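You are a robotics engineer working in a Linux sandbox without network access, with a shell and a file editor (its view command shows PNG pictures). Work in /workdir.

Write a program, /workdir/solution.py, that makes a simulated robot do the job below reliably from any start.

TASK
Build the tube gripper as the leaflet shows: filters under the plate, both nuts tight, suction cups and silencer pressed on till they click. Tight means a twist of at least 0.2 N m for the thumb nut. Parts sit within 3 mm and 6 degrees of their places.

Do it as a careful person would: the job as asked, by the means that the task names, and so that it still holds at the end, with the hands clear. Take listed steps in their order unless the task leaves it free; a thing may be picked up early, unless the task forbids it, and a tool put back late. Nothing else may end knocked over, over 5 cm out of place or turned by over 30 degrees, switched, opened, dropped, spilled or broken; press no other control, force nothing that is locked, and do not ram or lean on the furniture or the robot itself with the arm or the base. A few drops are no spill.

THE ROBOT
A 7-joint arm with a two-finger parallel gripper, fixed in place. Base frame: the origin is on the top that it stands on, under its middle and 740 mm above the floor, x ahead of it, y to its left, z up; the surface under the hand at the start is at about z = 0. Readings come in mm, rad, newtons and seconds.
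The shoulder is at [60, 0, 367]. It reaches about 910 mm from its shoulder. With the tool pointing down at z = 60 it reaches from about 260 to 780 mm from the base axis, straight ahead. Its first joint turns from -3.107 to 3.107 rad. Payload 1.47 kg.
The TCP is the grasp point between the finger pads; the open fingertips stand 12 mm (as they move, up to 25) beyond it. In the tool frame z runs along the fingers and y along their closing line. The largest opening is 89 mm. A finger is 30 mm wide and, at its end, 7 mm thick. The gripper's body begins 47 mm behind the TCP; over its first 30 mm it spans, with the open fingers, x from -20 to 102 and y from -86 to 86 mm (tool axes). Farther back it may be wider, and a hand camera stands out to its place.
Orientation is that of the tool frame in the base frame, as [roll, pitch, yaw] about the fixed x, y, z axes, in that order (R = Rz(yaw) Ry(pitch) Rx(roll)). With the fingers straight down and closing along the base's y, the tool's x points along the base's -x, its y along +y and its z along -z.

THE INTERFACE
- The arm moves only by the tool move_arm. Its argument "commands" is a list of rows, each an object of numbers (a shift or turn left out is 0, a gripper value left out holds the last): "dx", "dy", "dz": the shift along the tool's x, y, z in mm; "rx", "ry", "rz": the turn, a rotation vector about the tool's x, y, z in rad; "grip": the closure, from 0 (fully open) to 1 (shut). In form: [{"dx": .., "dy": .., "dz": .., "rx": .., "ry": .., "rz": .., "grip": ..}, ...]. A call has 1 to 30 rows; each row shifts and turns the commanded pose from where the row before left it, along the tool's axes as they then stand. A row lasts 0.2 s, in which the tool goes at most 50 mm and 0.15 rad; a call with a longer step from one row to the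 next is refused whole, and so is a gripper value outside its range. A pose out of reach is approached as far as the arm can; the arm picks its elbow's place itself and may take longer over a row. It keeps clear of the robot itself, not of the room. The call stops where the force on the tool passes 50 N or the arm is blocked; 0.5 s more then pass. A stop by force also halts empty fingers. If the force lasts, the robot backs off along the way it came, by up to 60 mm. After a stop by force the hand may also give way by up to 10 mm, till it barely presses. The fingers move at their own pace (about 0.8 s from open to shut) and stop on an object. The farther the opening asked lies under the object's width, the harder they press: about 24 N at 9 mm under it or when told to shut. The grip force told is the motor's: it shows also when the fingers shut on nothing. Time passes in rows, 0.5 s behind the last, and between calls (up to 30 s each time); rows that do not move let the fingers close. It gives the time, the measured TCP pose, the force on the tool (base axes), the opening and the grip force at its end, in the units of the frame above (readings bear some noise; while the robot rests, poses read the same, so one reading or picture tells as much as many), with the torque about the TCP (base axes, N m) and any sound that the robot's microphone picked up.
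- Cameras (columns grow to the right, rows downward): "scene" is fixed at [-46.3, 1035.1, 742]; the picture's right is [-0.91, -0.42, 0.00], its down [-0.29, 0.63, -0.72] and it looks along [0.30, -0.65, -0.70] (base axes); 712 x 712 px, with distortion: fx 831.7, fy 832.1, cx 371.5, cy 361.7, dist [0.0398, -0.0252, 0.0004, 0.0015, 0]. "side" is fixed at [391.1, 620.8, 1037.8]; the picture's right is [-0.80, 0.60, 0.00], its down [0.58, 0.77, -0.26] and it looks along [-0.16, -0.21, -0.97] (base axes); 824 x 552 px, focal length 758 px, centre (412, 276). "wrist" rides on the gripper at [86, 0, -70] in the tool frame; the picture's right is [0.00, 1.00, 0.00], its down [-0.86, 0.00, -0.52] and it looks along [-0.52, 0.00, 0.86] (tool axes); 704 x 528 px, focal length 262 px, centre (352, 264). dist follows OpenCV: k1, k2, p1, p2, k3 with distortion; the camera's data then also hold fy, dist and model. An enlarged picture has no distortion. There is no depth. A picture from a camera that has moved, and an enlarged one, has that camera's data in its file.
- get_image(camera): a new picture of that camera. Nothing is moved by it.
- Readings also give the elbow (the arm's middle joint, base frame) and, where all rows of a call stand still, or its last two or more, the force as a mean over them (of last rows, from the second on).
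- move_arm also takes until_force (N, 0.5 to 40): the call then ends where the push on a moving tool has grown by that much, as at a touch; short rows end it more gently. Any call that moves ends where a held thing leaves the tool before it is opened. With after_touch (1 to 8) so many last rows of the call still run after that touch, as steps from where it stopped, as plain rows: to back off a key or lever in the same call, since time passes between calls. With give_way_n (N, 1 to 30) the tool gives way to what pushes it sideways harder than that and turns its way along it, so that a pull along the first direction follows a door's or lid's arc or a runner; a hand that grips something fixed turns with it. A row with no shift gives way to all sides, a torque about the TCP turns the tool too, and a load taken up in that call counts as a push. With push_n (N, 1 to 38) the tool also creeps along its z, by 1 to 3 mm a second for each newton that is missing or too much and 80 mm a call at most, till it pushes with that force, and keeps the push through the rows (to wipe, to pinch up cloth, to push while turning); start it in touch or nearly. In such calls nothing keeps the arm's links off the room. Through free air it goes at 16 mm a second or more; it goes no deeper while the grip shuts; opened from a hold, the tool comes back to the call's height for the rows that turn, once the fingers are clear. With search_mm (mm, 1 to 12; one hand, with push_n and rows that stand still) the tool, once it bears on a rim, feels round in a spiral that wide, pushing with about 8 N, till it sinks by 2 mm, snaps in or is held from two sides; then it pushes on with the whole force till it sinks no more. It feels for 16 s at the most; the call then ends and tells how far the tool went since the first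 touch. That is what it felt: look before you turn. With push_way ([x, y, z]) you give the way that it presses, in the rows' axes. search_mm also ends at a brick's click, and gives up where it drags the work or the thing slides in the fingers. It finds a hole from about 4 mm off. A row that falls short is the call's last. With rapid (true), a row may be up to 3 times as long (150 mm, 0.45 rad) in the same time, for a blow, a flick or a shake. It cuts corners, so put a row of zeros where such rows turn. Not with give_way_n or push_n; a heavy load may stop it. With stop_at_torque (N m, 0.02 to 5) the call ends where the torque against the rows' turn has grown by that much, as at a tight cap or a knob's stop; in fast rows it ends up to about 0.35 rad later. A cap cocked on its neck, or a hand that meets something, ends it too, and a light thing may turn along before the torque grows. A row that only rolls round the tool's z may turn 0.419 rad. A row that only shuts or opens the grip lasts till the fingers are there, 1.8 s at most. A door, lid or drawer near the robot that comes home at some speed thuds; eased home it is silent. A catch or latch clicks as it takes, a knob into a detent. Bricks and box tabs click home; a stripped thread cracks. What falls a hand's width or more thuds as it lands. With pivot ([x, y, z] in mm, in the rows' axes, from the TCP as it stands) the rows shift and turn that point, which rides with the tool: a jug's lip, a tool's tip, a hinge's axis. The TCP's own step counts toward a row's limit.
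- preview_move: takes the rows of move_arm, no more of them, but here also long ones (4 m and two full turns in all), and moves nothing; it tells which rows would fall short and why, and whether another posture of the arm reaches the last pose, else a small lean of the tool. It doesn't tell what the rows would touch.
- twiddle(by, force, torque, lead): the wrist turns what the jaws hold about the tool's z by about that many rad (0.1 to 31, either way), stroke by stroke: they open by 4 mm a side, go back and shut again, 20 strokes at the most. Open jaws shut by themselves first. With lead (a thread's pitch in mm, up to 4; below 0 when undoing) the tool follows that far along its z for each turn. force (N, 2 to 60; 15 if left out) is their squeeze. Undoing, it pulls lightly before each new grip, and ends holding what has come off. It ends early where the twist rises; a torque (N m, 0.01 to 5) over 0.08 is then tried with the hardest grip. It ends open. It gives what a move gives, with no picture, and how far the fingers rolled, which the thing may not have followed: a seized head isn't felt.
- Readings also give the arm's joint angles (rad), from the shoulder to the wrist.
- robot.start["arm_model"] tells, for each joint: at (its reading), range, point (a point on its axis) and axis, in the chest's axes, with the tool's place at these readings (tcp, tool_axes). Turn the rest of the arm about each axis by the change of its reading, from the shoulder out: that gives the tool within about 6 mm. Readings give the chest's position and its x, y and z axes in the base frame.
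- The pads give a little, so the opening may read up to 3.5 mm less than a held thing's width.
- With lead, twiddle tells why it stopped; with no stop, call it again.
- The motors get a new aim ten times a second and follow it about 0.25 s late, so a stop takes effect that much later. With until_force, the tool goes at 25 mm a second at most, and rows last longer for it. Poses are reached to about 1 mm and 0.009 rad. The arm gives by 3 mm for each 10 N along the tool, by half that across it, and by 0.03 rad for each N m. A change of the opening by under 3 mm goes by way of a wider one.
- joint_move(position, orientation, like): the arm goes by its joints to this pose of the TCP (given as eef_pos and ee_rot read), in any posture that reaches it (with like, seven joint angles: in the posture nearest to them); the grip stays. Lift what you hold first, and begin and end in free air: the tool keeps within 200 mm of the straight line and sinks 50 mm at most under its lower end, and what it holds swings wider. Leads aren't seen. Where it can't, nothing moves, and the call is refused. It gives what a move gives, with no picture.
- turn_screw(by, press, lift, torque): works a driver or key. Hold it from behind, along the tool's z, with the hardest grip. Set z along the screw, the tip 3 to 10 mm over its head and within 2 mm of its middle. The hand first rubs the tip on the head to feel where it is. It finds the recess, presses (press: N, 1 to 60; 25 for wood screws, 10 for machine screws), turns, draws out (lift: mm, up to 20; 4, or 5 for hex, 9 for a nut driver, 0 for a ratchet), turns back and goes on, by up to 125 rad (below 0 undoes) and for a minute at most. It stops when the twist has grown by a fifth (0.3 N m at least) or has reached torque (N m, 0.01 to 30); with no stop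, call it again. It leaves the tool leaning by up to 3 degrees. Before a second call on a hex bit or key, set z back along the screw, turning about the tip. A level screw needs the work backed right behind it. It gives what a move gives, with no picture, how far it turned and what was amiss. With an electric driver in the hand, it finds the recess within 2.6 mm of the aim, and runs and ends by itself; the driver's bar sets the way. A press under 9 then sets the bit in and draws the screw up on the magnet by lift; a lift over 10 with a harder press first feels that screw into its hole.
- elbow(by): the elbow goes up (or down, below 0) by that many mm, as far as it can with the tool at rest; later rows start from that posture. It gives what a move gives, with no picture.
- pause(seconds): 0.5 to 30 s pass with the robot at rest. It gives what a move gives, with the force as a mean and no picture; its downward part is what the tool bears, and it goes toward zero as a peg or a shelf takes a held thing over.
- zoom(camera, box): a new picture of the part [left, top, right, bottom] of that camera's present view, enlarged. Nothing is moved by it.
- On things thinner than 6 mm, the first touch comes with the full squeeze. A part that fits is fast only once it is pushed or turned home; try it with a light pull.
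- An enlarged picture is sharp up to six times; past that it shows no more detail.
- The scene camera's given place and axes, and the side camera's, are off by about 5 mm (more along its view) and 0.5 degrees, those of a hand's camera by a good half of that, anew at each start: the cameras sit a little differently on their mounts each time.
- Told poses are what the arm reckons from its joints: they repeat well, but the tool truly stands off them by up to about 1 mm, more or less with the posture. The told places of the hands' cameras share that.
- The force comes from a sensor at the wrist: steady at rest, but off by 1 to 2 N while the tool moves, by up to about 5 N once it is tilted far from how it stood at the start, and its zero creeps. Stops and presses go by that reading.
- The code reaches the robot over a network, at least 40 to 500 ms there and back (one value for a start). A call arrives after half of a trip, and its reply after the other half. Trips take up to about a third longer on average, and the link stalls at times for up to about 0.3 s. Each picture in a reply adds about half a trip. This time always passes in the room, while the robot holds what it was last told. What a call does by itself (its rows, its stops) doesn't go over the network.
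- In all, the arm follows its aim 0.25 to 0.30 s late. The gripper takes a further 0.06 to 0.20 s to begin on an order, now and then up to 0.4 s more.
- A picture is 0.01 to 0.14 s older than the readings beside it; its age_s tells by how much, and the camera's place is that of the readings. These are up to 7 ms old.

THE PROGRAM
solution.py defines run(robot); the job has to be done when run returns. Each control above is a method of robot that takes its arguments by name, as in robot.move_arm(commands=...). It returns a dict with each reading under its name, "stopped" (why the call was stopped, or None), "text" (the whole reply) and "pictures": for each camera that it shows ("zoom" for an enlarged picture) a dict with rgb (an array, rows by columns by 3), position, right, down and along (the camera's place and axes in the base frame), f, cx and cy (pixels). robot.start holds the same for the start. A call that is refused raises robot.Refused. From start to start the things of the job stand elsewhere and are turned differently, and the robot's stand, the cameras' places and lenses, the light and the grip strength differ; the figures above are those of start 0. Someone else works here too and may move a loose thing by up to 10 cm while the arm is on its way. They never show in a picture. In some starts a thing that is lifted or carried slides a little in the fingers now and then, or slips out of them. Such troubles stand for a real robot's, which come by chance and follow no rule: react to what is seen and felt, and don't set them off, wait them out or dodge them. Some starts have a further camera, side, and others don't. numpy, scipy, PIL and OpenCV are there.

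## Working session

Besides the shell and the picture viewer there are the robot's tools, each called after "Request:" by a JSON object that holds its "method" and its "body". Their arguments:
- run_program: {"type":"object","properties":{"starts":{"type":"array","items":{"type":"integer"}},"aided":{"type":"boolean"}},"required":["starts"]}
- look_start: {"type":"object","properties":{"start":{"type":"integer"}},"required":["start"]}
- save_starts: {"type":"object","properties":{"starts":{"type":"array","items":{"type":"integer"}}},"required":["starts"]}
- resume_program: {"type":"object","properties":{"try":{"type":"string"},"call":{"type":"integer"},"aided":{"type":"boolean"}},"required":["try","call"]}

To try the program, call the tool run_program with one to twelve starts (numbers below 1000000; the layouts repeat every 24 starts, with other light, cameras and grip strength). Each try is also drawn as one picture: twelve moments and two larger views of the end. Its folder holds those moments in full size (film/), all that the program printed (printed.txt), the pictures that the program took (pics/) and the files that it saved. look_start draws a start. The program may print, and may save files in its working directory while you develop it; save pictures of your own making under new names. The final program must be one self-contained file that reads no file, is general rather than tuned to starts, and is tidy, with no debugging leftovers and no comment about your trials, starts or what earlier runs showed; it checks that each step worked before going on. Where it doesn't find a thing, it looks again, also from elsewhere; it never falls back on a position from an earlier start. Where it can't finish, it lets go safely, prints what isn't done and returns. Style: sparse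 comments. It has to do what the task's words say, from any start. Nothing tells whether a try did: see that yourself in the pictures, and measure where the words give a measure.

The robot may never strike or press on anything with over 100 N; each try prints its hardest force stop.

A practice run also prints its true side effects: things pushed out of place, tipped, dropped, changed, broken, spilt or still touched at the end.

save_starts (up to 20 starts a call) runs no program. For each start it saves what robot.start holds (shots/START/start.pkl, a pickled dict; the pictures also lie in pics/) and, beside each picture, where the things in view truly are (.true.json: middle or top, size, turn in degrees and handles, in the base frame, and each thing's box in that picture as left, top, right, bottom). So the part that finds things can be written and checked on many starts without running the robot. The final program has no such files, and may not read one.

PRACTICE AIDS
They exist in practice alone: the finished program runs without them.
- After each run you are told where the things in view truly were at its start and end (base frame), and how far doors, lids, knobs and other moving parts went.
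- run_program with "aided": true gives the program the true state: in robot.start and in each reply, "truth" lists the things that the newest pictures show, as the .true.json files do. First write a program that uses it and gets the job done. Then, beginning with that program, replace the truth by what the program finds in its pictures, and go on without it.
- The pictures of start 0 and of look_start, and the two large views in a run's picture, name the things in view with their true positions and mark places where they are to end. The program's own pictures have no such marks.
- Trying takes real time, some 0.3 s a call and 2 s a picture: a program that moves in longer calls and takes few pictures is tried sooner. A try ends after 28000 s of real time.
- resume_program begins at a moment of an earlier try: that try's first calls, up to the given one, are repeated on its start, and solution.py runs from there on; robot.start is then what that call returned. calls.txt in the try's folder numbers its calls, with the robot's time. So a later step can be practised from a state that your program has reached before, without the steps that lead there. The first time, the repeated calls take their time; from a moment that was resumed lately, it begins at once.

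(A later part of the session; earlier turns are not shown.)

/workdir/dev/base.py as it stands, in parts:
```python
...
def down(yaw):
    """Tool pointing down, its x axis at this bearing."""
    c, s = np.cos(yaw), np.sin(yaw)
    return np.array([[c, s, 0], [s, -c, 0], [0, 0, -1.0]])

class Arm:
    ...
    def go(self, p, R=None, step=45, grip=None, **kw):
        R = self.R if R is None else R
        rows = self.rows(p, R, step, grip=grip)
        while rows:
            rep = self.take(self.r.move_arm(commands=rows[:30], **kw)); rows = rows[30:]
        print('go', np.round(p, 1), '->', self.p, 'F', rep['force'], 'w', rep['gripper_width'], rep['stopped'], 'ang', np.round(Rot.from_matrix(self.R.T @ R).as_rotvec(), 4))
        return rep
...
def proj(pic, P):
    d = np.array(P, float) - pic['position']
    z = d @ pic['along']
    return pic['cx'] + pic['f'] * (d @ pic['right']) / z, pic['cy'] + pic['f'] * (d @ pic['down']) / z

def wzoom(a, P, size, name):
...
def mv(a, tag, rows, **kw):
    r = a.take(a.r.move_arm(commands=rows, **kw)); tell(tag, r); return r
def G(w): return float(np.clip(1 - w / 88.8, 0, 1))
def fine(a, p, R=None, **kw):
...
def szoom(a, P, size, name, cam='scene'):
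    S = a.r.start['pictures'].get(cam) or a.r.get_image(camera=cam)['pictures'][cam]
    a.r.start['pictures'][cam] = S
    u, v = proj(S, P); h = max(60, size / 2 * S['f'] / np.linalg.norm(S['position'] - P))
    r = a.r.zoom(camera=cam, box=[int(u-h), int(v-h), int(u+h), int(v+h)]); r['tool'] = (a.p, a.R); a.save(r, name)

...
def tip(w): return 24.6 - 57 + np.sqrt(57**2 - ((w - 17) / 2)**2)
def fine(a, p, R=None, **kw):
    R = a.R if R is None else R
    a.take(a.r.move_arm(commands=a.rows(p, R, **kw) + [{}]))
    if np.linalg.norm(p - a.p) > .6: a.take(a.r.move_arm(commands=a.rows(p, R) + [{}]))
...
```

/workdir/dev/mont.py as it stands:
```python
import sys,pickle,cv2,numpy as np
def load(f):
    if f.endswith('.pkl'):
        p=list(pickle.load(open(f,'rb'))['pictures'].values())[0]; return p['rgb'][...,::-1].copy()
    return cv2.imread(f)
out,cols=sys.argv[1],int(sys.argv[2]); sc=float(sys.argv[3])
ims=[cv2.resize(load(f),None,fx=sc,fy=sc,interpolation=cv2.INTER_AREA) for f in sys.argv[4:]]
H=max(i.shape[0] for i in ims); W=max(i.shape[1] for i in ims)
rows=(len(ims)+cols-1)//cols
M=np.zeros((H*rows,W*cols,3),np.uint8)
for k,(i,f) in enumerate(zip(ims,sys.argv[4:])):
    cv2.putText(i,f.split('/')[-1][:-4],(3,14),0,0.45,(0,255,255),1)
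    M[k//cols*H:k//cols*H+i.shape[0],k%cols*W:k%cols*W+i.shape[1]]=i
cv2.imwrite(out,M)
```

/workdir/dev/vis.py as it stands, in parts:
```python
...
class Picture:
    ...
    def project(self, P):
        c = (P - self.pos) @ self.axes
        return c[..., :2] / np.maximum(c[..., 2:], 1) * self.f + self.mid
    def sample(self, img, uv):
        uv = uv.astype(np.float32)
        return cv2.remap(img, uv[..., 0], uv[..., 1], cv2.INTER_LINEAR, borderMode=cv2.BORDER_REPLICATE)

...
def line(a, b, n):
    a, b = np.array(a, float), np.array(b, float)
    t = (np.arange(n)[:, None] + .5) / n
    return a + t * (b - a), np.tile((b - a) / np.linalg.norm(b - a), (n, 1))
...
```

Request:
{"method": "resume_program", "body": {"try": "runs/011_start0", "call": 138, "aided": true}}

```text
start 0: the program ran to its end; ended at 358 s after 42 calls; force stops 0; side effects: none; picture: runs/012_start0/film.png
truly, at the start (base frame, mm): bronze filter middle [434.0, 477.0, 11.0], turned 5.0 degrees; bronze filter middle [191.0, 399.0, 11.0], turned 109.0 degrees; bronze filter middle [312.0, 585.0, 11.0], turned 30.0 degrees; cup plate middle [185.0, 590.0, 14.0], turned -67.0 degrees; thumb nut middle [473.0, 164.0, 8.0], turned -17.0 degrees; thumb nut middle [450.0, 98.0, 8.0], turned 109.0 degrees; suction cup middle [406.0, 333.0, 13.0], turned -175.0 degrees; suction cup middle [352.0, 387.0, 21.0], turned -61.0 degrees; suction cup middle [443.0, 251.0, 13.0], turned -7.0 degrees; suction cup middle [342.0, 186.0, 19.0], turned 83.0 degrees; suction cup middle [375.0, 503.0, 13.0], turned 122.0 degrees; suction cup middle [205.0, 245.0, 13.0], turned -19.0 degrees; silencer middle [371.0, 286.0, 21.0], turned 35.0 degrees; leaflet middle [615.0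, 374.0, 133.0], turned -87.0 degrees
truly, at the end (base frame, mm): bronze filter middle [382.0, 475.0, 11.0], turned 1.0 degrees; cup plate middle [305.0, 400.0, 68.0], turned -90.0 degrees; thumb nut middle [305.0, 300.0, 75.0], turned -38.0 degrees; thumb nut middle [450.0, 98.0, 8.0], turned 109.0 degrees; suction cup middle [406.0, 333.0, 13.0], turned -175.0 degrees; suction cup middle [352.0, 387.0, 21.0], turned -61.0 degrees; suction cup middle [443.0, 251.0, 13.0], turned -7.0 degrees; suction cup middle [342.0, 186.0, 19.0], turned 83.0 degrees; suction cup middle [375.0, 503.0, 13.0], turned 122.0 degrees; suction cup middle [288.0, 400.0, 86.0], turned -77.0 degrees; silencer middle [371.0, 286.0, 21.0], turned 35.0 degrees; leaflet middle [615.0, 374.0, 133.0], turned -87.0 degrees
 on the row's line, as far along as the tool got
   truth [([406.0, 333.0, 13.0], 0, -175.0), ([352.0, 387.0, 21.0], 0, -61.0), ([443.0, 251.0, 13.0], 0, -7.0), ([342.0, 186.0, 19.0], 0, 83.0), ([375.0, 503.0, 13.0], 0, 122.0), ([287.0, 400.0, 90.0], 1, -77.0)]
ins5 t=349.5 p=[289.3, 399.6, 106.3] F=[4.3, 2.8, -2.1] T=[-0.03, -0.03, 0.0] w=21.6 gf=23.8 heard=snap; stopped in row 8=the force on the tool changed by as much as was asked; the commanded pose now lies on the row's line, as far along as the tool got
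   truth [([406.0, 333.0, 13.0], 0, -175.0), ([352.0, 387.0, 21.0], 0, -61.0), ([443.0, 251.0, 13.0], 0, -7.0), ([342.0, 186.0, 19.0], 0, 83.0), ([375.0, 503.0, 13.0], 0, 122.0), ([288.0, 400.0, 86.0], 0, -77.0)]
ins8 t=351.3 p=[289.2, 399.7, 106.3] F=[3.9, 2.3, 0.1] T=[-0.13, -0.02, 0.01] w=21.6 gf=24.1 stopped in row 5=the force on the tool changed by as much as was asked; the commanded pose now lies on the row's line, as far along as the tool got
   truth [([406.0, 333.0, 13.0], 0, -175.0), ([352.0, 387.0, 21.0], 0, -61.0), ([443.0, 251.0, 13.0], 0, -7.0), ([342.0, 186.0, 19.0], 0, 83.0), ([375.0, 503.0, 13.0], 0, 122.0), ([288.0, 400.0, 86.0], 0, -77.0)]
ins10 t=353.2 p=[289.3, 399.7, 106.3] F=[3.7, 1.9, 0.6] T=[-0.1, -0.03, 0.0] w=21.6 gf=23.7 stopped in row 6=the force on the tool changed by as much as was asked; the commanded pose now lies on the row's line, as far along as the tool got
   truth [([406.0, 333.0, 13.0], 0, -175.0), ([352.0, 387.0, 21.0], 0, -61.0), ([443.0, 251.0, 13.0], 0, -7.0), ([342.0, 186.0, 19.0], 0, 83.0), ([375.0, 503.0, 13.0], 0, 122.0), ([288.0, 400.0, 86.0], 0, -77.0)]
ins10 t=355.1 p=[289.2, 399.7, 106.3] F=[3.8, 2.0, -0.3] T=[-0.07, 0.03, 0.03] w=21.6 gf=23.6 stopped in row 6=the force on the tool changed by as much as was asked; the commanded pose now lies on the row's line, as far along as the tool got
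   truth [([406.0, 333.0, 13.0], 0, -175.0), ([352.0, 387.0, 21.0], 0, -61.0), ([443.0, 251.0, 13.0], 0, -7.0), ([342.0, 186.0, 19.0], 0, 83.0), ([375.0, 503.0, 13.0], 0, 122.0), ([288.0, 400.0, 86.0], 0, -77.0)]
open t=356.7 p=[287.9, 399.0, 105.8] F=[0.5, 0.3, 0.1] T=[-0.04, 0.05, 0.0] w=30.5 gf=0.0 
go [287.4 399.5 152. ] -> [287.1 399.2 152.1] F [0.5, 0.2, 0.0] w 30.5 None ang [-0.0046  0.002   0.001 ]
   truth [([406.0, 333.0, 13.0], 0, -175.0), ([352.0, 387.0, 21.0], 0, -61.0), ([443.0, 251.0, 13.0], 0, -7.0), ([342.0, 186.0, 19.0], 0, 83.0), ([375.0, 503.0, 13.0], 0, 122.0), ([288.0, 400.0, 86.0], 0, -77.0)]
```

```bash
cd /workdir/runs/012_start0; grep -v "^chest\|^elbow\|truth \[(\[406" printed.txt | cut -c1-260 | head -44;  python3 ../../dev/mont.py ../../tmp/m.png 4 0.65 ../011_start0/held.pkl ../011_start0/over.pkl ../011_start0/on.pkl tw.pkl held.pkl overw.pkl on.pkl done.pkl
```

```text
tw t=319.9 p=[304.6, 300.3, 98.2] F=[0.3, 0.3, 0.0] T=[-0.05, 0.04, 0.0] w=41.3 gf=0.0 fingers rolled=12.741; strokes=7
time_s: 319.9
eef_pos: [304.6, 300.3, 98.2]
ee_rot: [3.133, -0.005, -0.614]
force: [0.3, 0.3, 0.0]
mean force: [0.31, 0.24, 0.09]
ft_torque: [-0.05, 0.04, 0.0]
gripper_width: 41.3
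grasp_force: 0.0
joint angles: [1.187, 0.25, -0.271, 2.539, 0.168, 0.374, 1.381]
fingers rolled: 12.741
strokes: 7
stopped: the twist at the wrist rose to the torque asked for
   truth [([305.0, 300.0, 75.0], 0, -37.0), ([450.0, 98.0, 8.0], 0, 109.0)]
shut t=321.6 p=[304.6, 300.3, 98.2] F=[1.3, 0.9, 0.1] T=[-0.05, 0.06, 0.03] w=28.1 gf=24.1 
turn t=323.7 p=[304.2, 300.7, 98.2] F=[-0.4, 2.5, 0.0] T=[0.04, 0.02, 0.14] w=27.5 gf=24.9 
[3.135, -0.003, -0.756]
   truth [([305.0, 300.0, 75.0], 0, -37.0), ([450.0, 98.0, 8.0], 0, 109.0)]
turn t=325.4 p=[304.6, 300.3, 98.3] F=[1.1, 0.6, 0.0] T=[-0.02, 0.06, 0.26] w=26.7 gf=24.3 
[3.138, -0.004, -0.911]
   truth [([305.0, 300.0, 75.0], 0, -37.0), ([450.0, 98.0, 8.0], 0, 109.0)]
turn t=327.6 p=[304.4, 300.8, 98.2] F=[0.9, 0.7, -0.2] T=[0.05, -0.04, 0.26] w=27.5 gf=24.1 
[3.138, -0.009, -1.052]
   truth [([305.0, 300.0, 75.0], 0, -38.0), ([450.0, 98.0, 8.0], 0, 109.0)]
open t=329.1 p=[304.4, 300.7, 98.2] F=[0.6, 0.3, 0.1] T=[-0.04, 0.08, 0.0] w=39.7 gf=0.1 
go [304.4 299.5 154. ] -> [304.6 298.4 153.8] F [0.3, 0.1, 0.2] w 39.7 None ang [0. 0. 0.]
go [260 300 150] -> [259.7 300.9 150.4] F [0.7, 0.5, 0.2] w 39.7 None ang [ 0.0016  0.003  -0.002 ]
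go [205 245 150] -> [205.7 245.3 149. ] F [0.6, 0.1, 0.1] w 35.6 None ang [ 0.0026 -0.003   0.005 ]
shut t=338.3 p=[204.9, 245.3, 33.8] F=[0.5, 0.2, 0.0] T=[-0.04, 0.07, 0.01] w=21.6 gf=23.8 
go [205 245 150] -> [205.2 244.7 150.1] F [0.7, 0.6, -0.2] w 21.6 None ang [-0.0072  0.      0.003 ]
go [287.4 399.5 152. ] -> [288.1 399.5 152.1] F [0.7, 0.1, 0.3] w 21.6 None ang [ 0.0006 -0.002  -0.    ]
ins3 t=347.1 p=[288.8, 399.4, 110.7] F=[1.5, 0.5, -0.3] T=[0.03, 0.05, 0.01] w=21.6 gf=23.6 stopped in row 11=the force on the tool changed by as much as was asked; the commanded pose now lies on the row's line, as far along as the tool got
ins5 t=349.5 p=[289.3, 399.6, 106.3] F=[4.3, 2.8, -2.1] T=[-0.03, -0.03, 0.0] w=21.6 gf=23.8 heard=snap; stopped in row 8=the force on the tool changed by as much as was asked; the commanded pose now lies on the row's line, as far along as the tool got
ins8 t=351.3 p=[289.2, 399.7, 106.3] F=[3.9, 2.3, 0.1] T=[-0.13, -0.02, 0.01] w=21.6 gf=24.1 stopped in row 5=the force on the tool changed by as much as was asked; the commanded pose now lies on the row's line, as far along as the tool got
ins10 t=353.2 p=[289.3, 399.7, 106.3] F=[3.7, 1.9, 0.6] T=[-0.1, -0.03, 0.0] w=21.6 gf=23.7 stopped in row 6=the force on the tool changed by as much as was asked; the commanded pose now lies on the row's line, as far along as the tool got
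ins10 t=355.1 p=[289.2, 399.7, 106.3] F=[3.8, 2.0, -0.3] T=[-0.07, 0.03, 0.03] w=21.6 gf=23.6 stopped in row 6=the force on the tool changed by as much as was asked; the commanded pose now lies on the row's line, as far along as the tool got
open t=356.7 p=[287.9, 399.0, 105.8] F=[0.5, 0.3, 0.1] T=[-0.04, 0.05, 0.0] w=30.5 gf=0.0 
go [287.4 399.5 152. ] -> [287.1 399.2 152.1] F [0.5, 0.2, 0.0] w 30.5 None ang [-0.0046  0.002   0.001 ]
```

View /workdir/tmp/m.png

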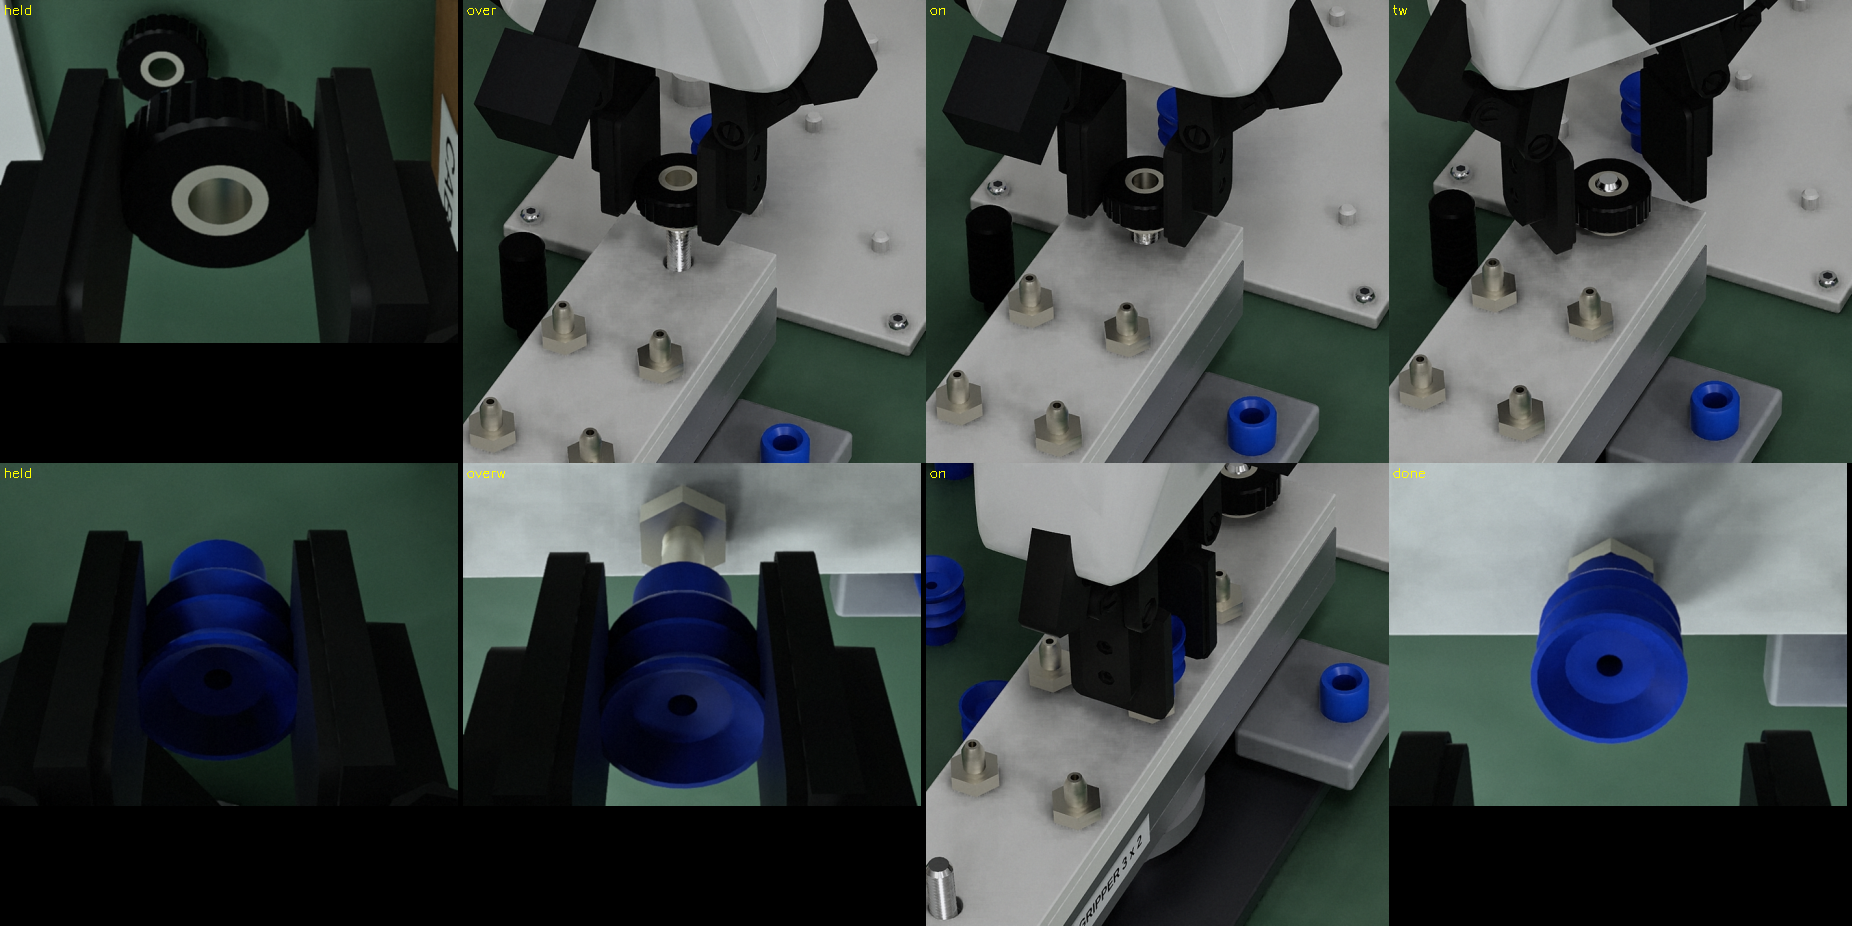

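```bash
cd /workdir; cat dev/base.py > solution.py; cat >> solution.py <<'E'

def run(robot):
    a = Arm(robot)
    S = robot.start['pictures']['scene']
    P = np.array([600., -100, 380])
    d = S['position'] - P; yaw = np.arctan2(d[1], d[0])
    P[2] = S['position'][2] - 60
    print(proj(S, P), proj(S, P + [0, 0, 250]))
    P = np.array([600., -100, 250])
    # tool z perpendicular to the line of sight
    los = S['position'] - (P + [0, 0, 60]); los /= np.linalg.norm(los)
    z = np.array([0, 0, -1.0]); z -= los * (z @ los); z /= np.linalg.norm(z)
    R = np.column_stack([los, np.cross(z, los), z])
    a.go([500, -140, 300], down(-1.6))
    a.go(P, R)
    for w in (88.8, 60, 30):
        mv(a, 'g', [dict(grip=G(w))])
        szoom(a, P - 70 * z, 300, f'front{w:.0f}')
    R2 = R @ Rot.from_rotvec([0, 0, np.pi / 2]).as_matrix()
    a.go(P, R2)
    szoom(a, P - 110 * z, 380, f'side30')
    szoom(a, P - 10 * z, 100, f'sidez')
    a.go(P, R)
    szoom(a, P - 10 * z, 100, f'frontz')
    r = robot.get_image(camera='scene')
    T = {t['name']: t for t in r['truth']}
    print([(t['name'], t['centre']) for t in r['truth']])
    for name, p, w, h in (('sil', [350, -409], 16, 28), ('cup', [364, -147], 22, 19), ('nut', [400, -224], 28, 9)):
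        a.go([*p, 200], down(-0.7), grip=G(w + 14))
        fine(a, [*p, tip(w) + h])
        mv(a, 'shut', [dict(grip=1)])
        q = a.p.copy(); Rq = a.R.copy()
        a.go([*p, 200])
        wzoom(a, a.p + [0, 0, -30], 60, name + 'w')
        a.go(P, R @ Rot.from_rotvec([0, 0, 0.15]).as_matrix())
        szoom(a, P + 30 * z, 60, name)
        a.go([*p, 200], Rq)
        fine(a, q + [0, 0, 2]); mv(a, 'dn', [dict(dz=1)] * 4, until_force=2)
        mv(a, 'open', [dict(grip=G(w + 14))])
        a.go([*p, 200])
E
```

```text
(no output)
```

Request:
{"method": "run_program", "body": {"starts": [5], "aided": true}}

```text
start 5: the program crashed; ended at 14 s after 10 calls; force stops 0; side effects: none; picture: runs/013_start5/film.png
truly, at the start (base frame, mm): bronze filter middle [699.0, -226.0, 11.0], turned 5.0 degrees; bronze filter middle [497.0, -460.0, 11.0], turned 156.0 degrees; bronze filter middle [405.0, -458.0, 11.0], turned 24.0 degrees; cup plate middle [628.0, -317.0, 18.0], turned -168.0 degrees; thumb nut middle [400.0, -224.0, 8.0], turned 115.0 degrees; thumb nut middle [-48.0, -447.0, 8.0], turned -27.0 degrees; suction cup middle [288.0, -418.0, 13.0], turned -81.0 degrees; suction cup middle [-20.0, -290.0, 19.0], turned -158.0 degrees; suction cup middle [185.0, -401.0, 13.0], turned -81.0 degrees; suction cup middle [193.0, -91.0, 13.0], turned -156.0 degrees; suction cup middle [364.0, -147.0, 13.0], turned 159.0 degrees; suction cup middle [45.0, -347.0, 19.0], turned -113.0 degrees; silencer middle [350.0, -409.0, 21.0], turned -64.0 degrees
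truly, at the end (base frame, mm): bronze filter middle [699.0, -226.0, 11.0], turned 5.0 degrees; bronze filter middle [497.0, -460.0, 11.0], turned 156.0 degrees; bronze filter middle [405.0, -458.0, 11.0], turned 24.0 degrees; cup plate middle [628.0, -317.0, 18.0], turned -168.0 degrees; thumb nut middle [400.0, -224.0, 8.0], turned 115.0 degrees; thumb nut middle [-48.0, -447.0, 8.0], turned -27.0 degrees; suction cup middle [288.0, -418.0, 13.0], turned -81.0 degrees; suction cup middle [-20.0, -290.0, 19.0], turned -158.0 degrees; suction cup middle [185.0, -401.0, 13.0], turned -81.0 degrees; suction cup middle [193.0, -91.0, 13.0], turned -156.0 degrees; suction cup middle [364.0, -147.0, 13.0], turned 159.0 degrees; suction cup middle [45.0, -347.0, 19.0], turned -113.0 degrees; silencer middle [350.0, -409.0, 21.0], turned -64.0 degrees
(np.float64(375.0982043744653), np.float64(182.11389343871377)) (np.float64(375.5679022948096), np.float64(-166.5070998217597))
go [ 500 -140  300] -> [ 499.8 -139.2  299.9] F [0.0, 0.1, -0.2] w 88.8 None ang [ 0.0016 -0.002   0.003 ]
go [ 600. -100.  250.] -> [ 601.  -100.7  250.2] F [-0.3, 0.3, 0.2] w 88.8 None ang [ 0.0004 -0.0017 -0.0049]
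g t=7.5 p=[600.7, -100.2, 250.2] F=[-0.4, 0.3, 0.0] T=[-0.05, -0.04, -0.01] w=88.8 gf=0.1 
g t=8.9 p=[600.8, -100.2, 250.2] F=[-0.3, 0.2, 0.0] T=[-0.05, -0.03, -0.01] w=59.9 gf=0.1 
g t=10.3 p=[600.7, -100.2, 250.1] F=[-0.3, 0.2, 0.1] T=[-0.04, -0.02, -0.01] w=30.0 gf=0.1 
go [ 600. -100.  250.] -> [ 599.7 -100.4  250.6] F [-0.2, 0.2, 0.2] w 30.0 None ang [-0.0003  0.0014 -0.0035]
Traceback (most recent call last):
  File "solution.py", line 117, in run
    szoom(a, P - 110 * z, 380, f'side30')
    ~~~~~^^^^^^^^^^^^^^^^^^^^^^^^^^^^^^^^
  File "solution.py", line 84, in szoom
    r = a.r.zoom(camera=cam, box=[int(u-h), int(v-h), int(u+h), int(v+h)]); r['tool'] = (a.p, a.R); a.save(r, name)
Refused: -33 is not a number from 0 to 712
```

```bash
cd /workdir; python3 - <<'E'
for f in ('dev/base.py','solution.py'):
    s=open(f).read()
    s=s.replace("box=[int(u-h), int(v-h), int(u+h), int(v+h)]); r['tool']","box=[int(max(0,u-h)), int(max(0,v-h)), int(min(712,u+h)), int(min(712,v+h))]); r['tool']")
    open(f,'w').write(s)
E
cat >> solution.py <<'E'
    # silencer into the port is tried separately
E
```

```text
(no output)
```

Request:
{"method": "run_program", "body": {"starts": [5], "aided": true}}

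```text
start 5: the program ran to its end; ended at 77 s after 55 calls; force stops 0; side effects: none; picture: runs/014_start5/film.png
truly, at the start (base frame, mm): bronze filter middle [699.0, -226.0, 11.0], turned 5.0 degrees; bronze filter middle [497.0, -460.0, 11.0], turned 156.0 degrees; bronze filter middle [405.0, -458.0, 11.0], turned 24.0 degrees; cup plate middle [628.0, -317.0, 18.0], turned -168.0 degrees; thumb nut middle [400.0, -224.0, 8.0], turned 115.0 degrees; thumb nut middle [-48.0, -447.0, 8.0], turned -27.0 degrees; suction cup middle [288.0, -418.0, 13.0], turned -81.0 degrees; suction cup middle [-20.0, -290.0, 19.0], turned -158.0 degrees; suction cup middle [185.0, -401.0, 13.0], turned -81.0 degrees; suction cup middle [193.0, -91.0, 13.0], turned -156.0 degrees; suction cup middle [364.0, -147.0, 13.0], turned 159.0 degrees; suction cup middle [45.0, -347.0, 19.0], turned -113.0 degrees; silencer middle [350.0, -409.0, 21.0], turned -64.0 degrees
truly, at the end (base frame, mm): bronze filter middle [699.0, -226.0, 11.0], turned 5.0 degrees; bronze filter middle [497.0, -460.0, 11.0], turned 156.0 degrees; bronze filter middle [405.0, -458.0, 11.0], turned 24.0 degrees; cup plate middle [628.0, -317.0, 18.0], turned -168.0 degrees; thumb nut middle [401.0, -224.0, 8.0], turned 116.0 degrees; thumb nut middle [-48.0, -447.0, 8.0], turned -27.0 degrees; suction cup middle [288.0, -418.0, 13.0], turned -81.0 degrees; suction cup middle [-20.0, -290.0, 19.0], turned -158.0 degrees; suction cup middle [185.0, -401.0, 13.0], turned -81.0 degrees; suction cup middle [193.0, -91.0, 13.0], turned -156.0 degrees; suction cup middle [363.0, -147.0, 13.0], turned 158.0 degrees; suction cup middle [45.0, -347.0, 19.0], turned -113.0 degrees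; silencer middle [351.0, -408.0, 21.0], turned -64.0 degrees; leaflet middle [320.0, -613.0, 133.0], turned -173.0 degrees
 -100.  250.] -> [ 600.  -102.2  249.6] F [-0.2, 0.3, 0.0] w 16.0 None ang [ 0.003   0.0003 -0.0049]
go [ 350 -409  200] -> [ 352.9 -407.9  199.7] F [0.0, 0.3, 0.0] w 16.0 None ang [-0.001 -0.004  0.002]
dn t=38.1 p=[349.8, -408.1, 52.2] F=[0.3, 0.3, 0.1] T=[-0.07, 0.06, 0.0] w=16.0 gf=27.8 stopped in row 4=the force on the tool changed by as much as was asked; the commanded pose now lies on the row's line, as far along as the tool got
open t=39.4 p=[349.7, -408.1, 52.1] F=[0.2, 0.4, -0.1] T=[-0.07, 0.04, 0.01] w=29.7 gf=0.1 
go [ 350 -409  200] -> [ 350.7 -407.6  200.5] F [0.0, 0.5, 0.3] w 29.7 None ang [0. 0. 0.]
go [ 364 -147  200] -> [ 362.8 -147.6  199.6] F [-0.3, 0.1, 0.0] w 35.6 None ang [0.0056 0.003  0.006 ]
shut t=46.7 p=[364.0, -147.2, 43.2] F=[0.1, 0.3, 0.1] T=[-0.04, 0.03, 0.0] w=22.1 gf=27.5 
go [ 364 -147  200] -> [ 363.1 -146.4  199.9] F [-0.3, 0.0, -0.2] w 22.1 None ang [ 0.002 -0.001 -0.002]
go [ 600. -100.  250.] -> [ 600.9 -100.3  249.8] F [-0.3, 0.6, 0.2] w 22.1 None ang [-0.0017 -0.0036 -0.0009]
go [ 364 -147  200] -> [ 363.5 -147.5  201.2] F [0.2, 0.3, 0.1] w 22.1 None ang [ 0.    -0.     0.002]
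dn t=55.6 p=[363.9, -147.8, 43.1] F=[0.1, 0.2, 0.4] T=[-0.04, 0.01, -0.01] w=22.1 gf=28.1 stopped in row 4=the force on the tool changed by as much as was asked; the commanded pose now lies on the row's line, as far along as the tool got
open t=56.6 p=[363.9, -147.8, 43.1] F=[0.0, 0.2, 0.3] T=[-0.04, 0.0, -0.01] w=36.4 gf=0.0 
go [ 364 -147  200] -> [ 364.2 -146.5  199.7] F [0.1, 0.3, -0.1] w 36.4 None ang [ 0.    -0.003  0.002]
go [ 400 -224  200] -> [ 400.  -223.6  199.9] F [0.1, 0.3, 0.1] w 42.3 None ang [-0.0016  0.005   0.004 ]
shut t=64.5 p=[400.1, -223.6, 33.7] F=[0.1, 0.2, 0.7] T=[-0.04, 0.04, 0.0] w=27.7 gf=27.7 
go [ 400 -224  200] -> [ 399.5 -224.3  199.3] F [0.2, 0.2, -0.1] w 27.7 None ang [0. 0. 0.]
go [ 600. -100.  250.] -> [ 601.  -100.3  250.6] F [-0.3, 0.7, 0.2] w 27.7 None ang [-0.0008 -0.0087 -0.0057]
go [ 400 -224  200] -> [ 399.  -225.1  202.3] F [0.1, 0.3, 0.1] w 27.7 None ang [0.0062 0.007  0.    ]
dn t=74.3 p=[400.3, -224.6, 33.6] F=[0.1, 0.3, 0.2] T=[-0.06, 0.03, 0.0] w=27.7 gf=27.7 stopped in row 4=the force on the tool changed by as much as was asked; the commanded pose now lies on the row's line, as far along as the tool got
open t=75.6 p=[400.3, -224.5, 33.6] F=[0.3, 0.4, 0.1] T=[-0.07, 0.05, 0.0] w=41.7 gf=0.0 
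go [ 400 -224  200] -> [ 399.2 -224.   200.2] F [0.2, 0.3, 0.2] w 41.7 None ang [ 0.003 -0.004 -0.   ]
```

```bash
cd /workdir; cat > /tmp/m.py <<'E'
import sys; sys.path.insert(0,'dev')
from vis import *
import pickle
def grid(name,ax,xr,zr,s,step):
    r=pickle.load(open(f'runs/014_start5/{name}.pkl','rb')); pic=Picture(r['pictures']['zoom']); p,R=r['tool']
    X,Z=np.meshgrid(np.arange(*xr,1/s),np.arange(*zr,1/s))
    P=p+X[...,None]*R[:,ax]+Z[...,None]*R[:,2]
    im=pic.sample(pic.rgb,pic.project(P))[...,::-1]
    im=(255*(im/255.)**.55).astype(np.uint8).copy()
    for x in range(xr[0]//step*step,xr[1],step):
        u=int((x-xr[0])*s); cv2.line(im,(u,0),(u,2000),(0,160,255) if x else (0,0,255),1); cv2.putText(im,str(x),(u+1,10),0,.35,(0,0,255))
    for z in range(zr[0]//step*step,zr[1],step):
        v=int((z-zr[0])*s); cv2.line(im,(0,v),(2000,v),(0,160,255) if z else (0,0,255),1); cv2.putText(im,str(z),(0,v-1),0,.35,(0,0,255))
    return im
A=[grid('front89',1,(-100,100),(-200,40),2.5,20),grid('front30',1,(-100,100),(-200,40),2.5,20),grid('side30',0,(-120,130),(-200,40),2.5,20)]
B=[grid('frontz',1,(-50,50),(-60,40),6,10),grid('sidez',0,(-50,50),(-60,40),6,10)]
a=np.hstack(A); b=np.hstack(B); b=np.pad(b,((0,0),(0,a.shape[1]-b.shape[1]),(0,0)))
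cv2.imwrite('tmp/m.png',np.vstack([a,b]))
cv2.imwrite('tmp/m2.png',np.hstack([grid(n,1,(-20,20),(5,60),13,5) for n in ('sil','cup','nut')]))
E
python3 /tmp/m.py
```

```text
(no output)
```

View /workdir/tmp/m.png

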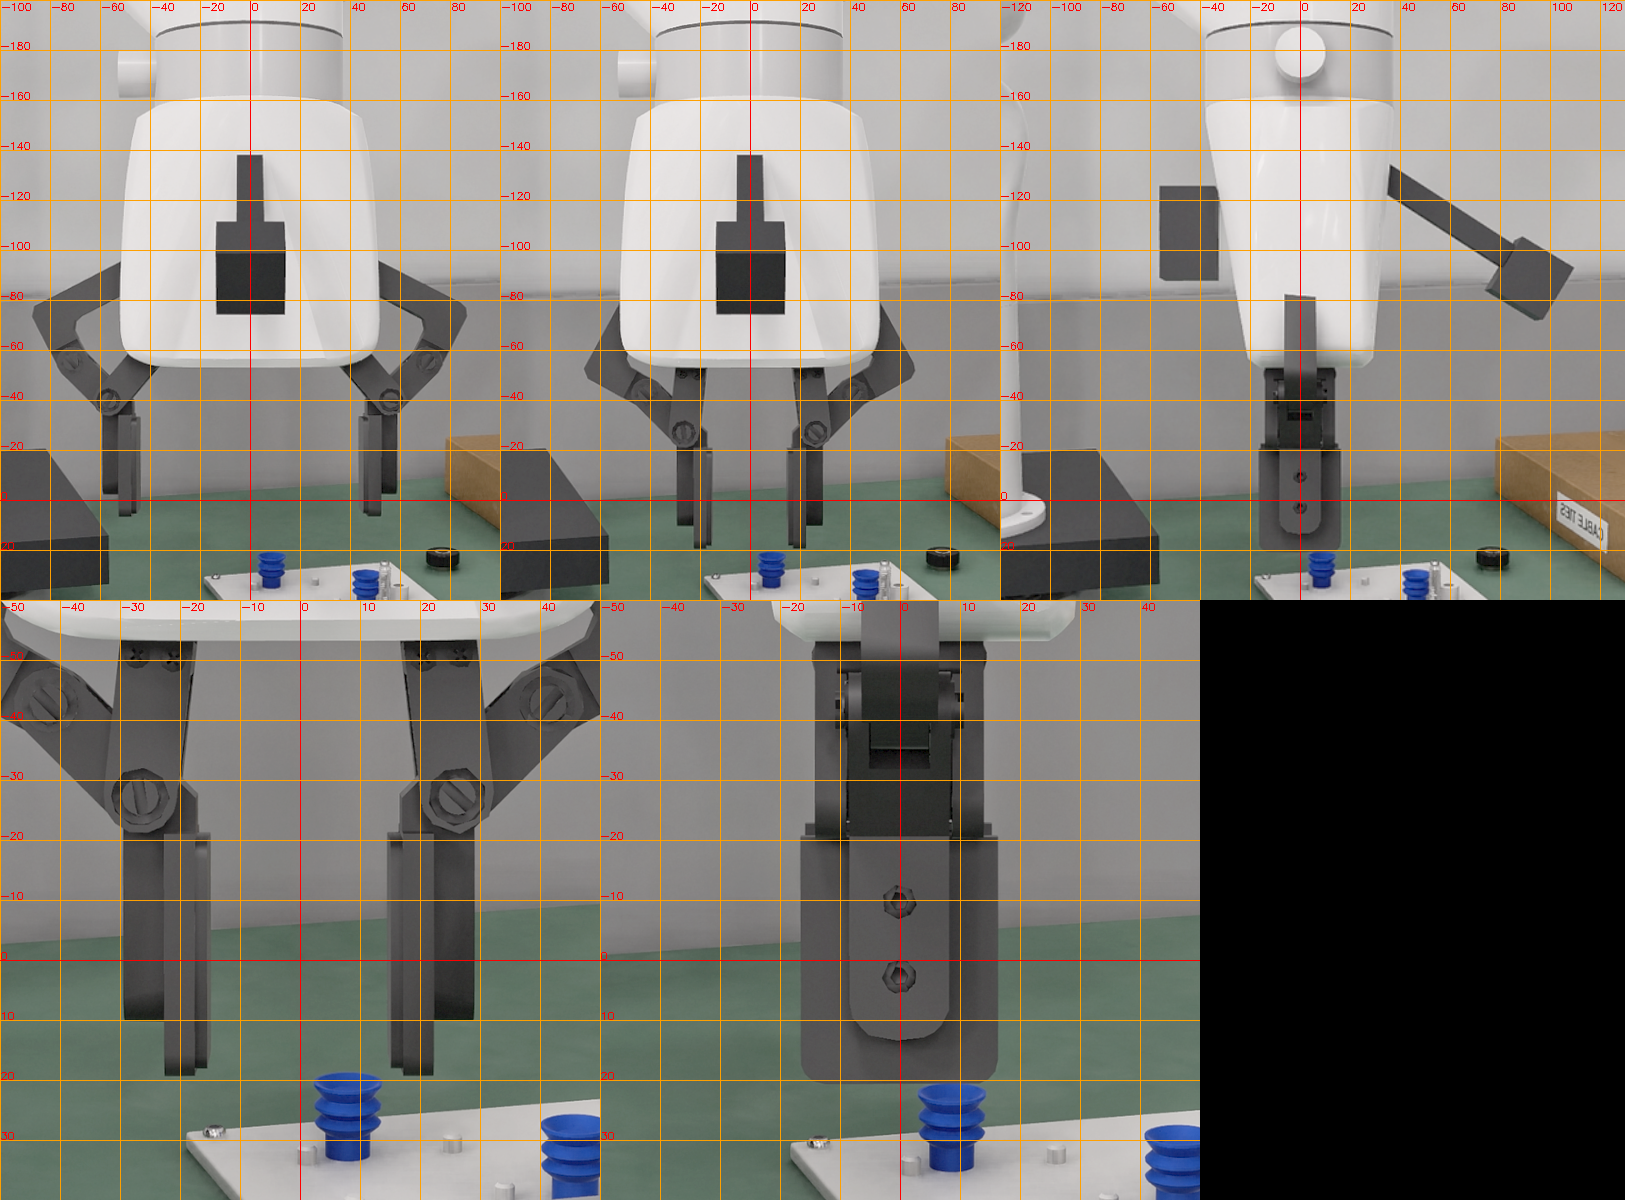

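View /workdir/tmp/m2.png

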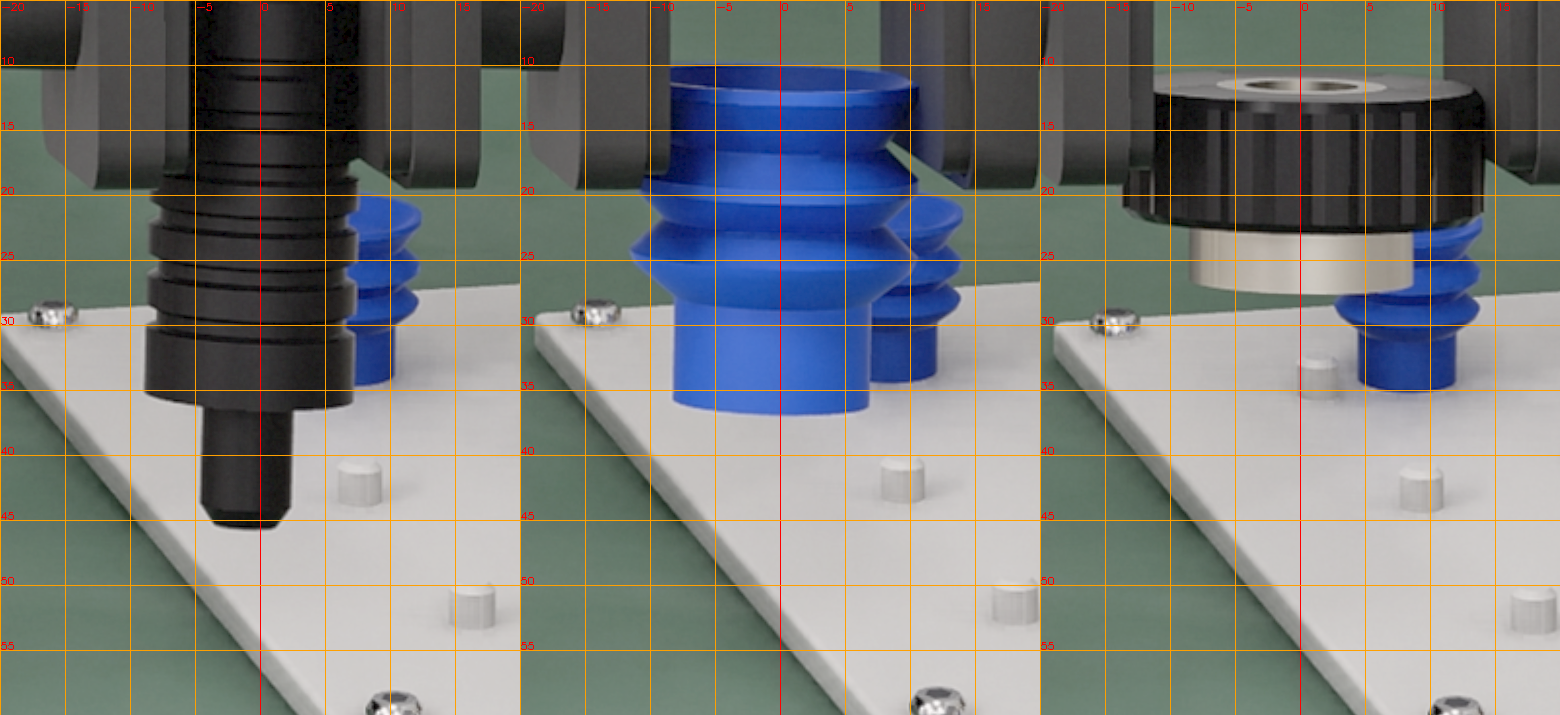

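```bash
cd /workdir; cat > /tmp/m.py <<'E'
import sys; sys.path.insert(0,'dev')
from vis import *
import pickle,json
np.set_printoptions(precision=2,suppress=True,linewidth=160)
for s in range(0,24,1):
    d=pickle.load(open(f'shots/{s}/start.pkl','rb'))
    out=f'{s:2d} '
    for cam in ('wrist','scene'):
        im=cv2.GaussianBlur(d['pictures'][cam]['rgb'].astype(np.float32),(0,0),1)+4
        L=np.log(im); g=L[...,1]-(L[...,0]+L[...,2])/2
        m=g>0.2; t=np.median(im[m],0); 
        ch=np.stack([L[...,0]-L[...,1],L[...,2]-L[...,1]],-1); tc=np.median(ch[m],0)
        br=(im.min(2)>1.25*t[1])&(abs(g)<.1); wc=np.median(ch[br],0)
        out+=f'{cam} T{t.round()} {tc} T-W{tc-wc} '
        if cam=='wrist':
          p=Picture(d['pictures'][cam]); seen=set()
          for th in json.load(open(f'shots/{s}/pics/000_wrist.true.json'))['things']:
            if th['name'] in('leaflet','cup plate','thumb nut','taped parcel') or th['name'] in seen: continue
            seen.add(th['name'])
            b=th['box']; u,v=(b[0]+b[2])//2,(b[1]+b[3])//2
            if 0<u<704 and 0<v<528: out+=f"{th['name'][:3]}{ch[v,u]-tc}{im[v,u].max()/t[1]:.2f} "
    print(out)
E
python3 /tmp/m.py
```

```text
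 0 wrist T[64. 93. 77.] [-0.37 -0.19] T-W[-0.32 -0.18] bro[ 0.65 -0.82]1.08 suc[-0.65  1.43]1.38 sil[0.3  0.19]0.15 scene T[59. 83. 67.] [-0.35 -0.21] T-W[-0.35 -0.19] 
 1 wrist T[62. 81. 62.] [-0.29 -0.27] T-W[-0.31 -0.21] bro[ 0.66 -0.77]1.53 suc[-0.78  1.63]1.31 sil[0.3  0.19]0.16 scene T[72. 98. 75.] [-0.32 -0.26] T-W[-0.33 -0.2 ] Traceback (most recent call last):
  File "/tmp/m.py", line 20, in <module>
    b=th['box']; u,v=(b[0]+b[2])//2,(b[1]+b[3])//2
      ~~^^^^^^^
KeyError: 'box'
```

```bash
cd /workdir; sed -i "s/if th\['name'\] in(/if 'box' not in th or th['name'] in(/" /tmp/m.py; python3 /tmp/m.py
```

```text
 0 wrist T[64. 93. 77.] [-0.37 -0.19] T-W[-0.32 -0.18] bro[ 0.65 -0.82]1.08 suc[-0.65  1.43]1.38 sil[0.3  0.19]0.15 scene T[59. 83. 67.] [-0.35 -0.21] T-W[-0.35 -0.19] 
 1 wrist T[62. 81. 62.] [-0.29 -0.27] T-W[-0.31 -0.21] bro[ 0.66 -0.77]1.53 suc[-0.78  1.63]1.31 sil[0.3  0.19]0.16 scene T[72. 98. 75.] [-0.32 -0.26] T-W[-0.33 -0.2 ] 
 2 wrist T[65. 84. 67.] [-0.26 -0.23] T-W[-0.31 -0.19] bro[ 0.63 -0.71]2.28 suc[-0.51  1.66]1.27 scene T[75. 99. 80.] [-0.28 -0.21] T-W[-0.32 -0.19] 
 3 wrist T[ 72. 100.  85.] [-0.32 -0.16] T-W[-0.31 -0.17] bro[ 0.64 -0.66]1.41 suc[-0.76  1.66]1.05 sil[0.3  0.19]0.26 scene T[62. 84. 70.] [-0.31 -0.19] T-W[-0.34 -0.19] 
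 4 wrist T[56. 78. 64.] [-0.33 -0.2 ] T-W[-0.33 -0.19] bro[ 0.66 -0.79]1.43 suc[-0.03  1.7 ]0.54 sil[0.31 0.22]0.14 scene T[61. 83. 67.] [-0.3 -0.2] T-W[-0.32 -0.19] 
 5 wrist T[79. 91. 67.] [-0.13 -0.29] T-W[-0.31 -0.19] bro[ 0.64 -0.76]1.23 suc[-0.48  1.44]1.26 sil[ 0.26 -0.01]0.11 scene T[71. 97. 79.] [-0.3 -0.2] T-W[-0.32 -0.19] 
 6 wrist T[58. 77. 58.] [-0.28 -0.28] T-W[-0.33 -0.22] bro[ 0.27 -0.5 ]0.23 suc[-0.51  1.53]1.22 sil[0.31 0.16]0.19 scene T[56. 76. 58.] [-0.31 -0.27] T-W[-0.32 -0.22] 
 7 wrist T[70. 93. 76.] [-0.27 -0.2 ] T-W[-0.3  -0.17] bro[ 0.63 -0.76]1.24 suc[-0.58  1.38]1.40 sil[0.31 0.18]0.09 scene T[66. 91. 75.] [-0.31 -0.19] T-W[-0.32 -0.19] 
 8 wrist T[72. 98. 76.] [-0.31 -0.25] T-W[-0.32 -0.2 ] bro[ 0.65 -1.  ]0.64 suc[-0.47  1.42]1.11 sil[0.28 0.22]0.08 scene T[65. 89. 69.] [-0.31 -0.25] T-W[-0.33 -0.19] 
 9 wrist T[64. 88. 75.] [-0.33 -0.16] T-W[-0.33 -0.18] bro[ 0.7  -0.92]1.51 suc[-0.6   1.62]1.05 sil[0.32 0.21]0.26 scene T[57. 78. 66.] [-0.33 -0.17] T-W[-0.34 -0.19] 
10 wrist T[49. 71. 65.] [-0.37 -0.1 ] T-W[-0.35 -0.15] bro[ 0.74 -0.93]0.59 suc[0.11 0.95]1.64 sil[0.26 0.15]0.10 scene T[57. 81. 74.] [-0.35 -0.08] T-W[-0.36 -0.15] 
11 wrist T[52. 79. 69.] [-0.43 -0.13] T-W[-0.35 -0.18] suc[-0.64  1.73]1.12 sil[0.38 0.07]0.06 scene T[58. 85. 72.] [-0.38 -0.16] T-W[-0.35 -0.18] 
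12 wrist T[76. 99. 80.] [-0.26 -0.21] T-W[-0.29 -0.19] bro[ 0.6  -0.66]1.17 suc[-0.58  1.42]1.22 sil[0.23 0.15]0.10 scene T[ 76. 101.  80.] [-0.28 -0.24] T-W[-0.32 -0.2 ] 
13 wrist T[52. 72. 59.] [-0.31 -0.19] T-W[-0.33 -0.17] bro[ 0.63 -0.98]0.35 suc[-0.23  1.98]0.90 sil[0.3  0.18]0.10 scene T[57. 83. 68.] [-0.38 -0.2 ] T-W[-0.35 -0.18] 
14 wrist T[72. 95. 79.] [-0.28 -0.18] T-W[-0.31 -0.16] bro[ 0.67 -0.98]0.80 suc[-0.58  1.93]0.83 sil[0.16 0.14]0.07 scene T[70. 92. 75.] [-0.27 -0.2 ] T-W[-0.33 -0.18] 
15 wrist T[50. 70. 58.] [-0.33 -0.18] T-W[-0.35 -0.19] bro[ 0.73 -1.32]0.72 suc[-0.54  1.69]1.19 sil[0.33 0.17]0.08 scene T[45. 65. 54.] [-0.37 -0.18] T-W[-0.35 -0.21] 
16 wrist T[64. 86. 74.] [-0.29 -0.15] T-W[-0.33 -0.17] bro[ 0.59 -0.67]2.17 suc[-0.48  1.4 ]1.46 sil[0.31 0.25]0.18 scene T[ 76. 105.  90.] [-0.32 -0.15] T-W[-0.33 -0.15] 
17 wrist T[50. 71. 57.] [-0.35 -0.21] T-W[-0.35 -0.21] bro[ 0.72 -1.07]1.11 suc[-0.54  1.81]1.18 sil[0.39 0.23]0.22 scene T[57. 87. 76.] [-0.43 -0.14] T-W[-0.35 -0.19] 
18 wrist T[61. 90. 77.] [-0.38 -0.16] T-W[-0.34 -0.16] bro[ 0.66 -0.94]0.83 suc[-0.33  1.34]1.19 sil[0.27 0.3 ]0.12 scene T[61. 88. 76.] [-0.38 -0.15] T-W[-0.35 -0.17] 
19 wrist T[63. 85. 69.] [-0.3 -0.2] T-W[-0.32 -0.19] bro[ 0.63 -1.17]0.72 suc[-0.61  1.5 ]1.32 sil[0.35 0.25]0.23 scene T[65. 90. 74.] [-0.33 -0.19] T-W[-0.33 -0.19] 
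20 wrist T[54. 75. 61.] [-0.33 -0.21] T-W[-0.31 -0.2 ] bro[ 0.64 -0.64]1.80 suc[-0.45  1.75]1.26 sil[0.33 0.21]0.14 scene T[70. 90. 71.] [-0.25 -0.23] T-W[-0.3 -0.2] 
21 wrist T[56. 73. 57.] [-0.25 -0.25] T-W[-0.3  -0.19] bro[ 0.73 -0.88]0.77 suc[-0.4   1.92]0.79 scene T[61. 82. 65.] [-0.3  -0.24] T-W[-0.33 -0.21] 
22 wrist T[70. 92. 74.] [-0.27 -0.2 ] T-W[-0.31 -0.19] bro[ 0.7  -0.98]0.69 suc[-0.24  1.24]1.22 sil[0.35 0.22]0.17 scene T[61. 79. 65.] [-0.26 -0.2 ] T-W[-0.27 -0.18] 
23 wrist T[58. 83. 71.] [-0.34 -0.16] T-W[-0.33 -0.18] suc[-0.55  1.77]1.17 sil[0.36 0.18]0.10 scene T[68. 97. 82.] [-0.35 -0.17] T-W[-0.34 -0.18] 
```

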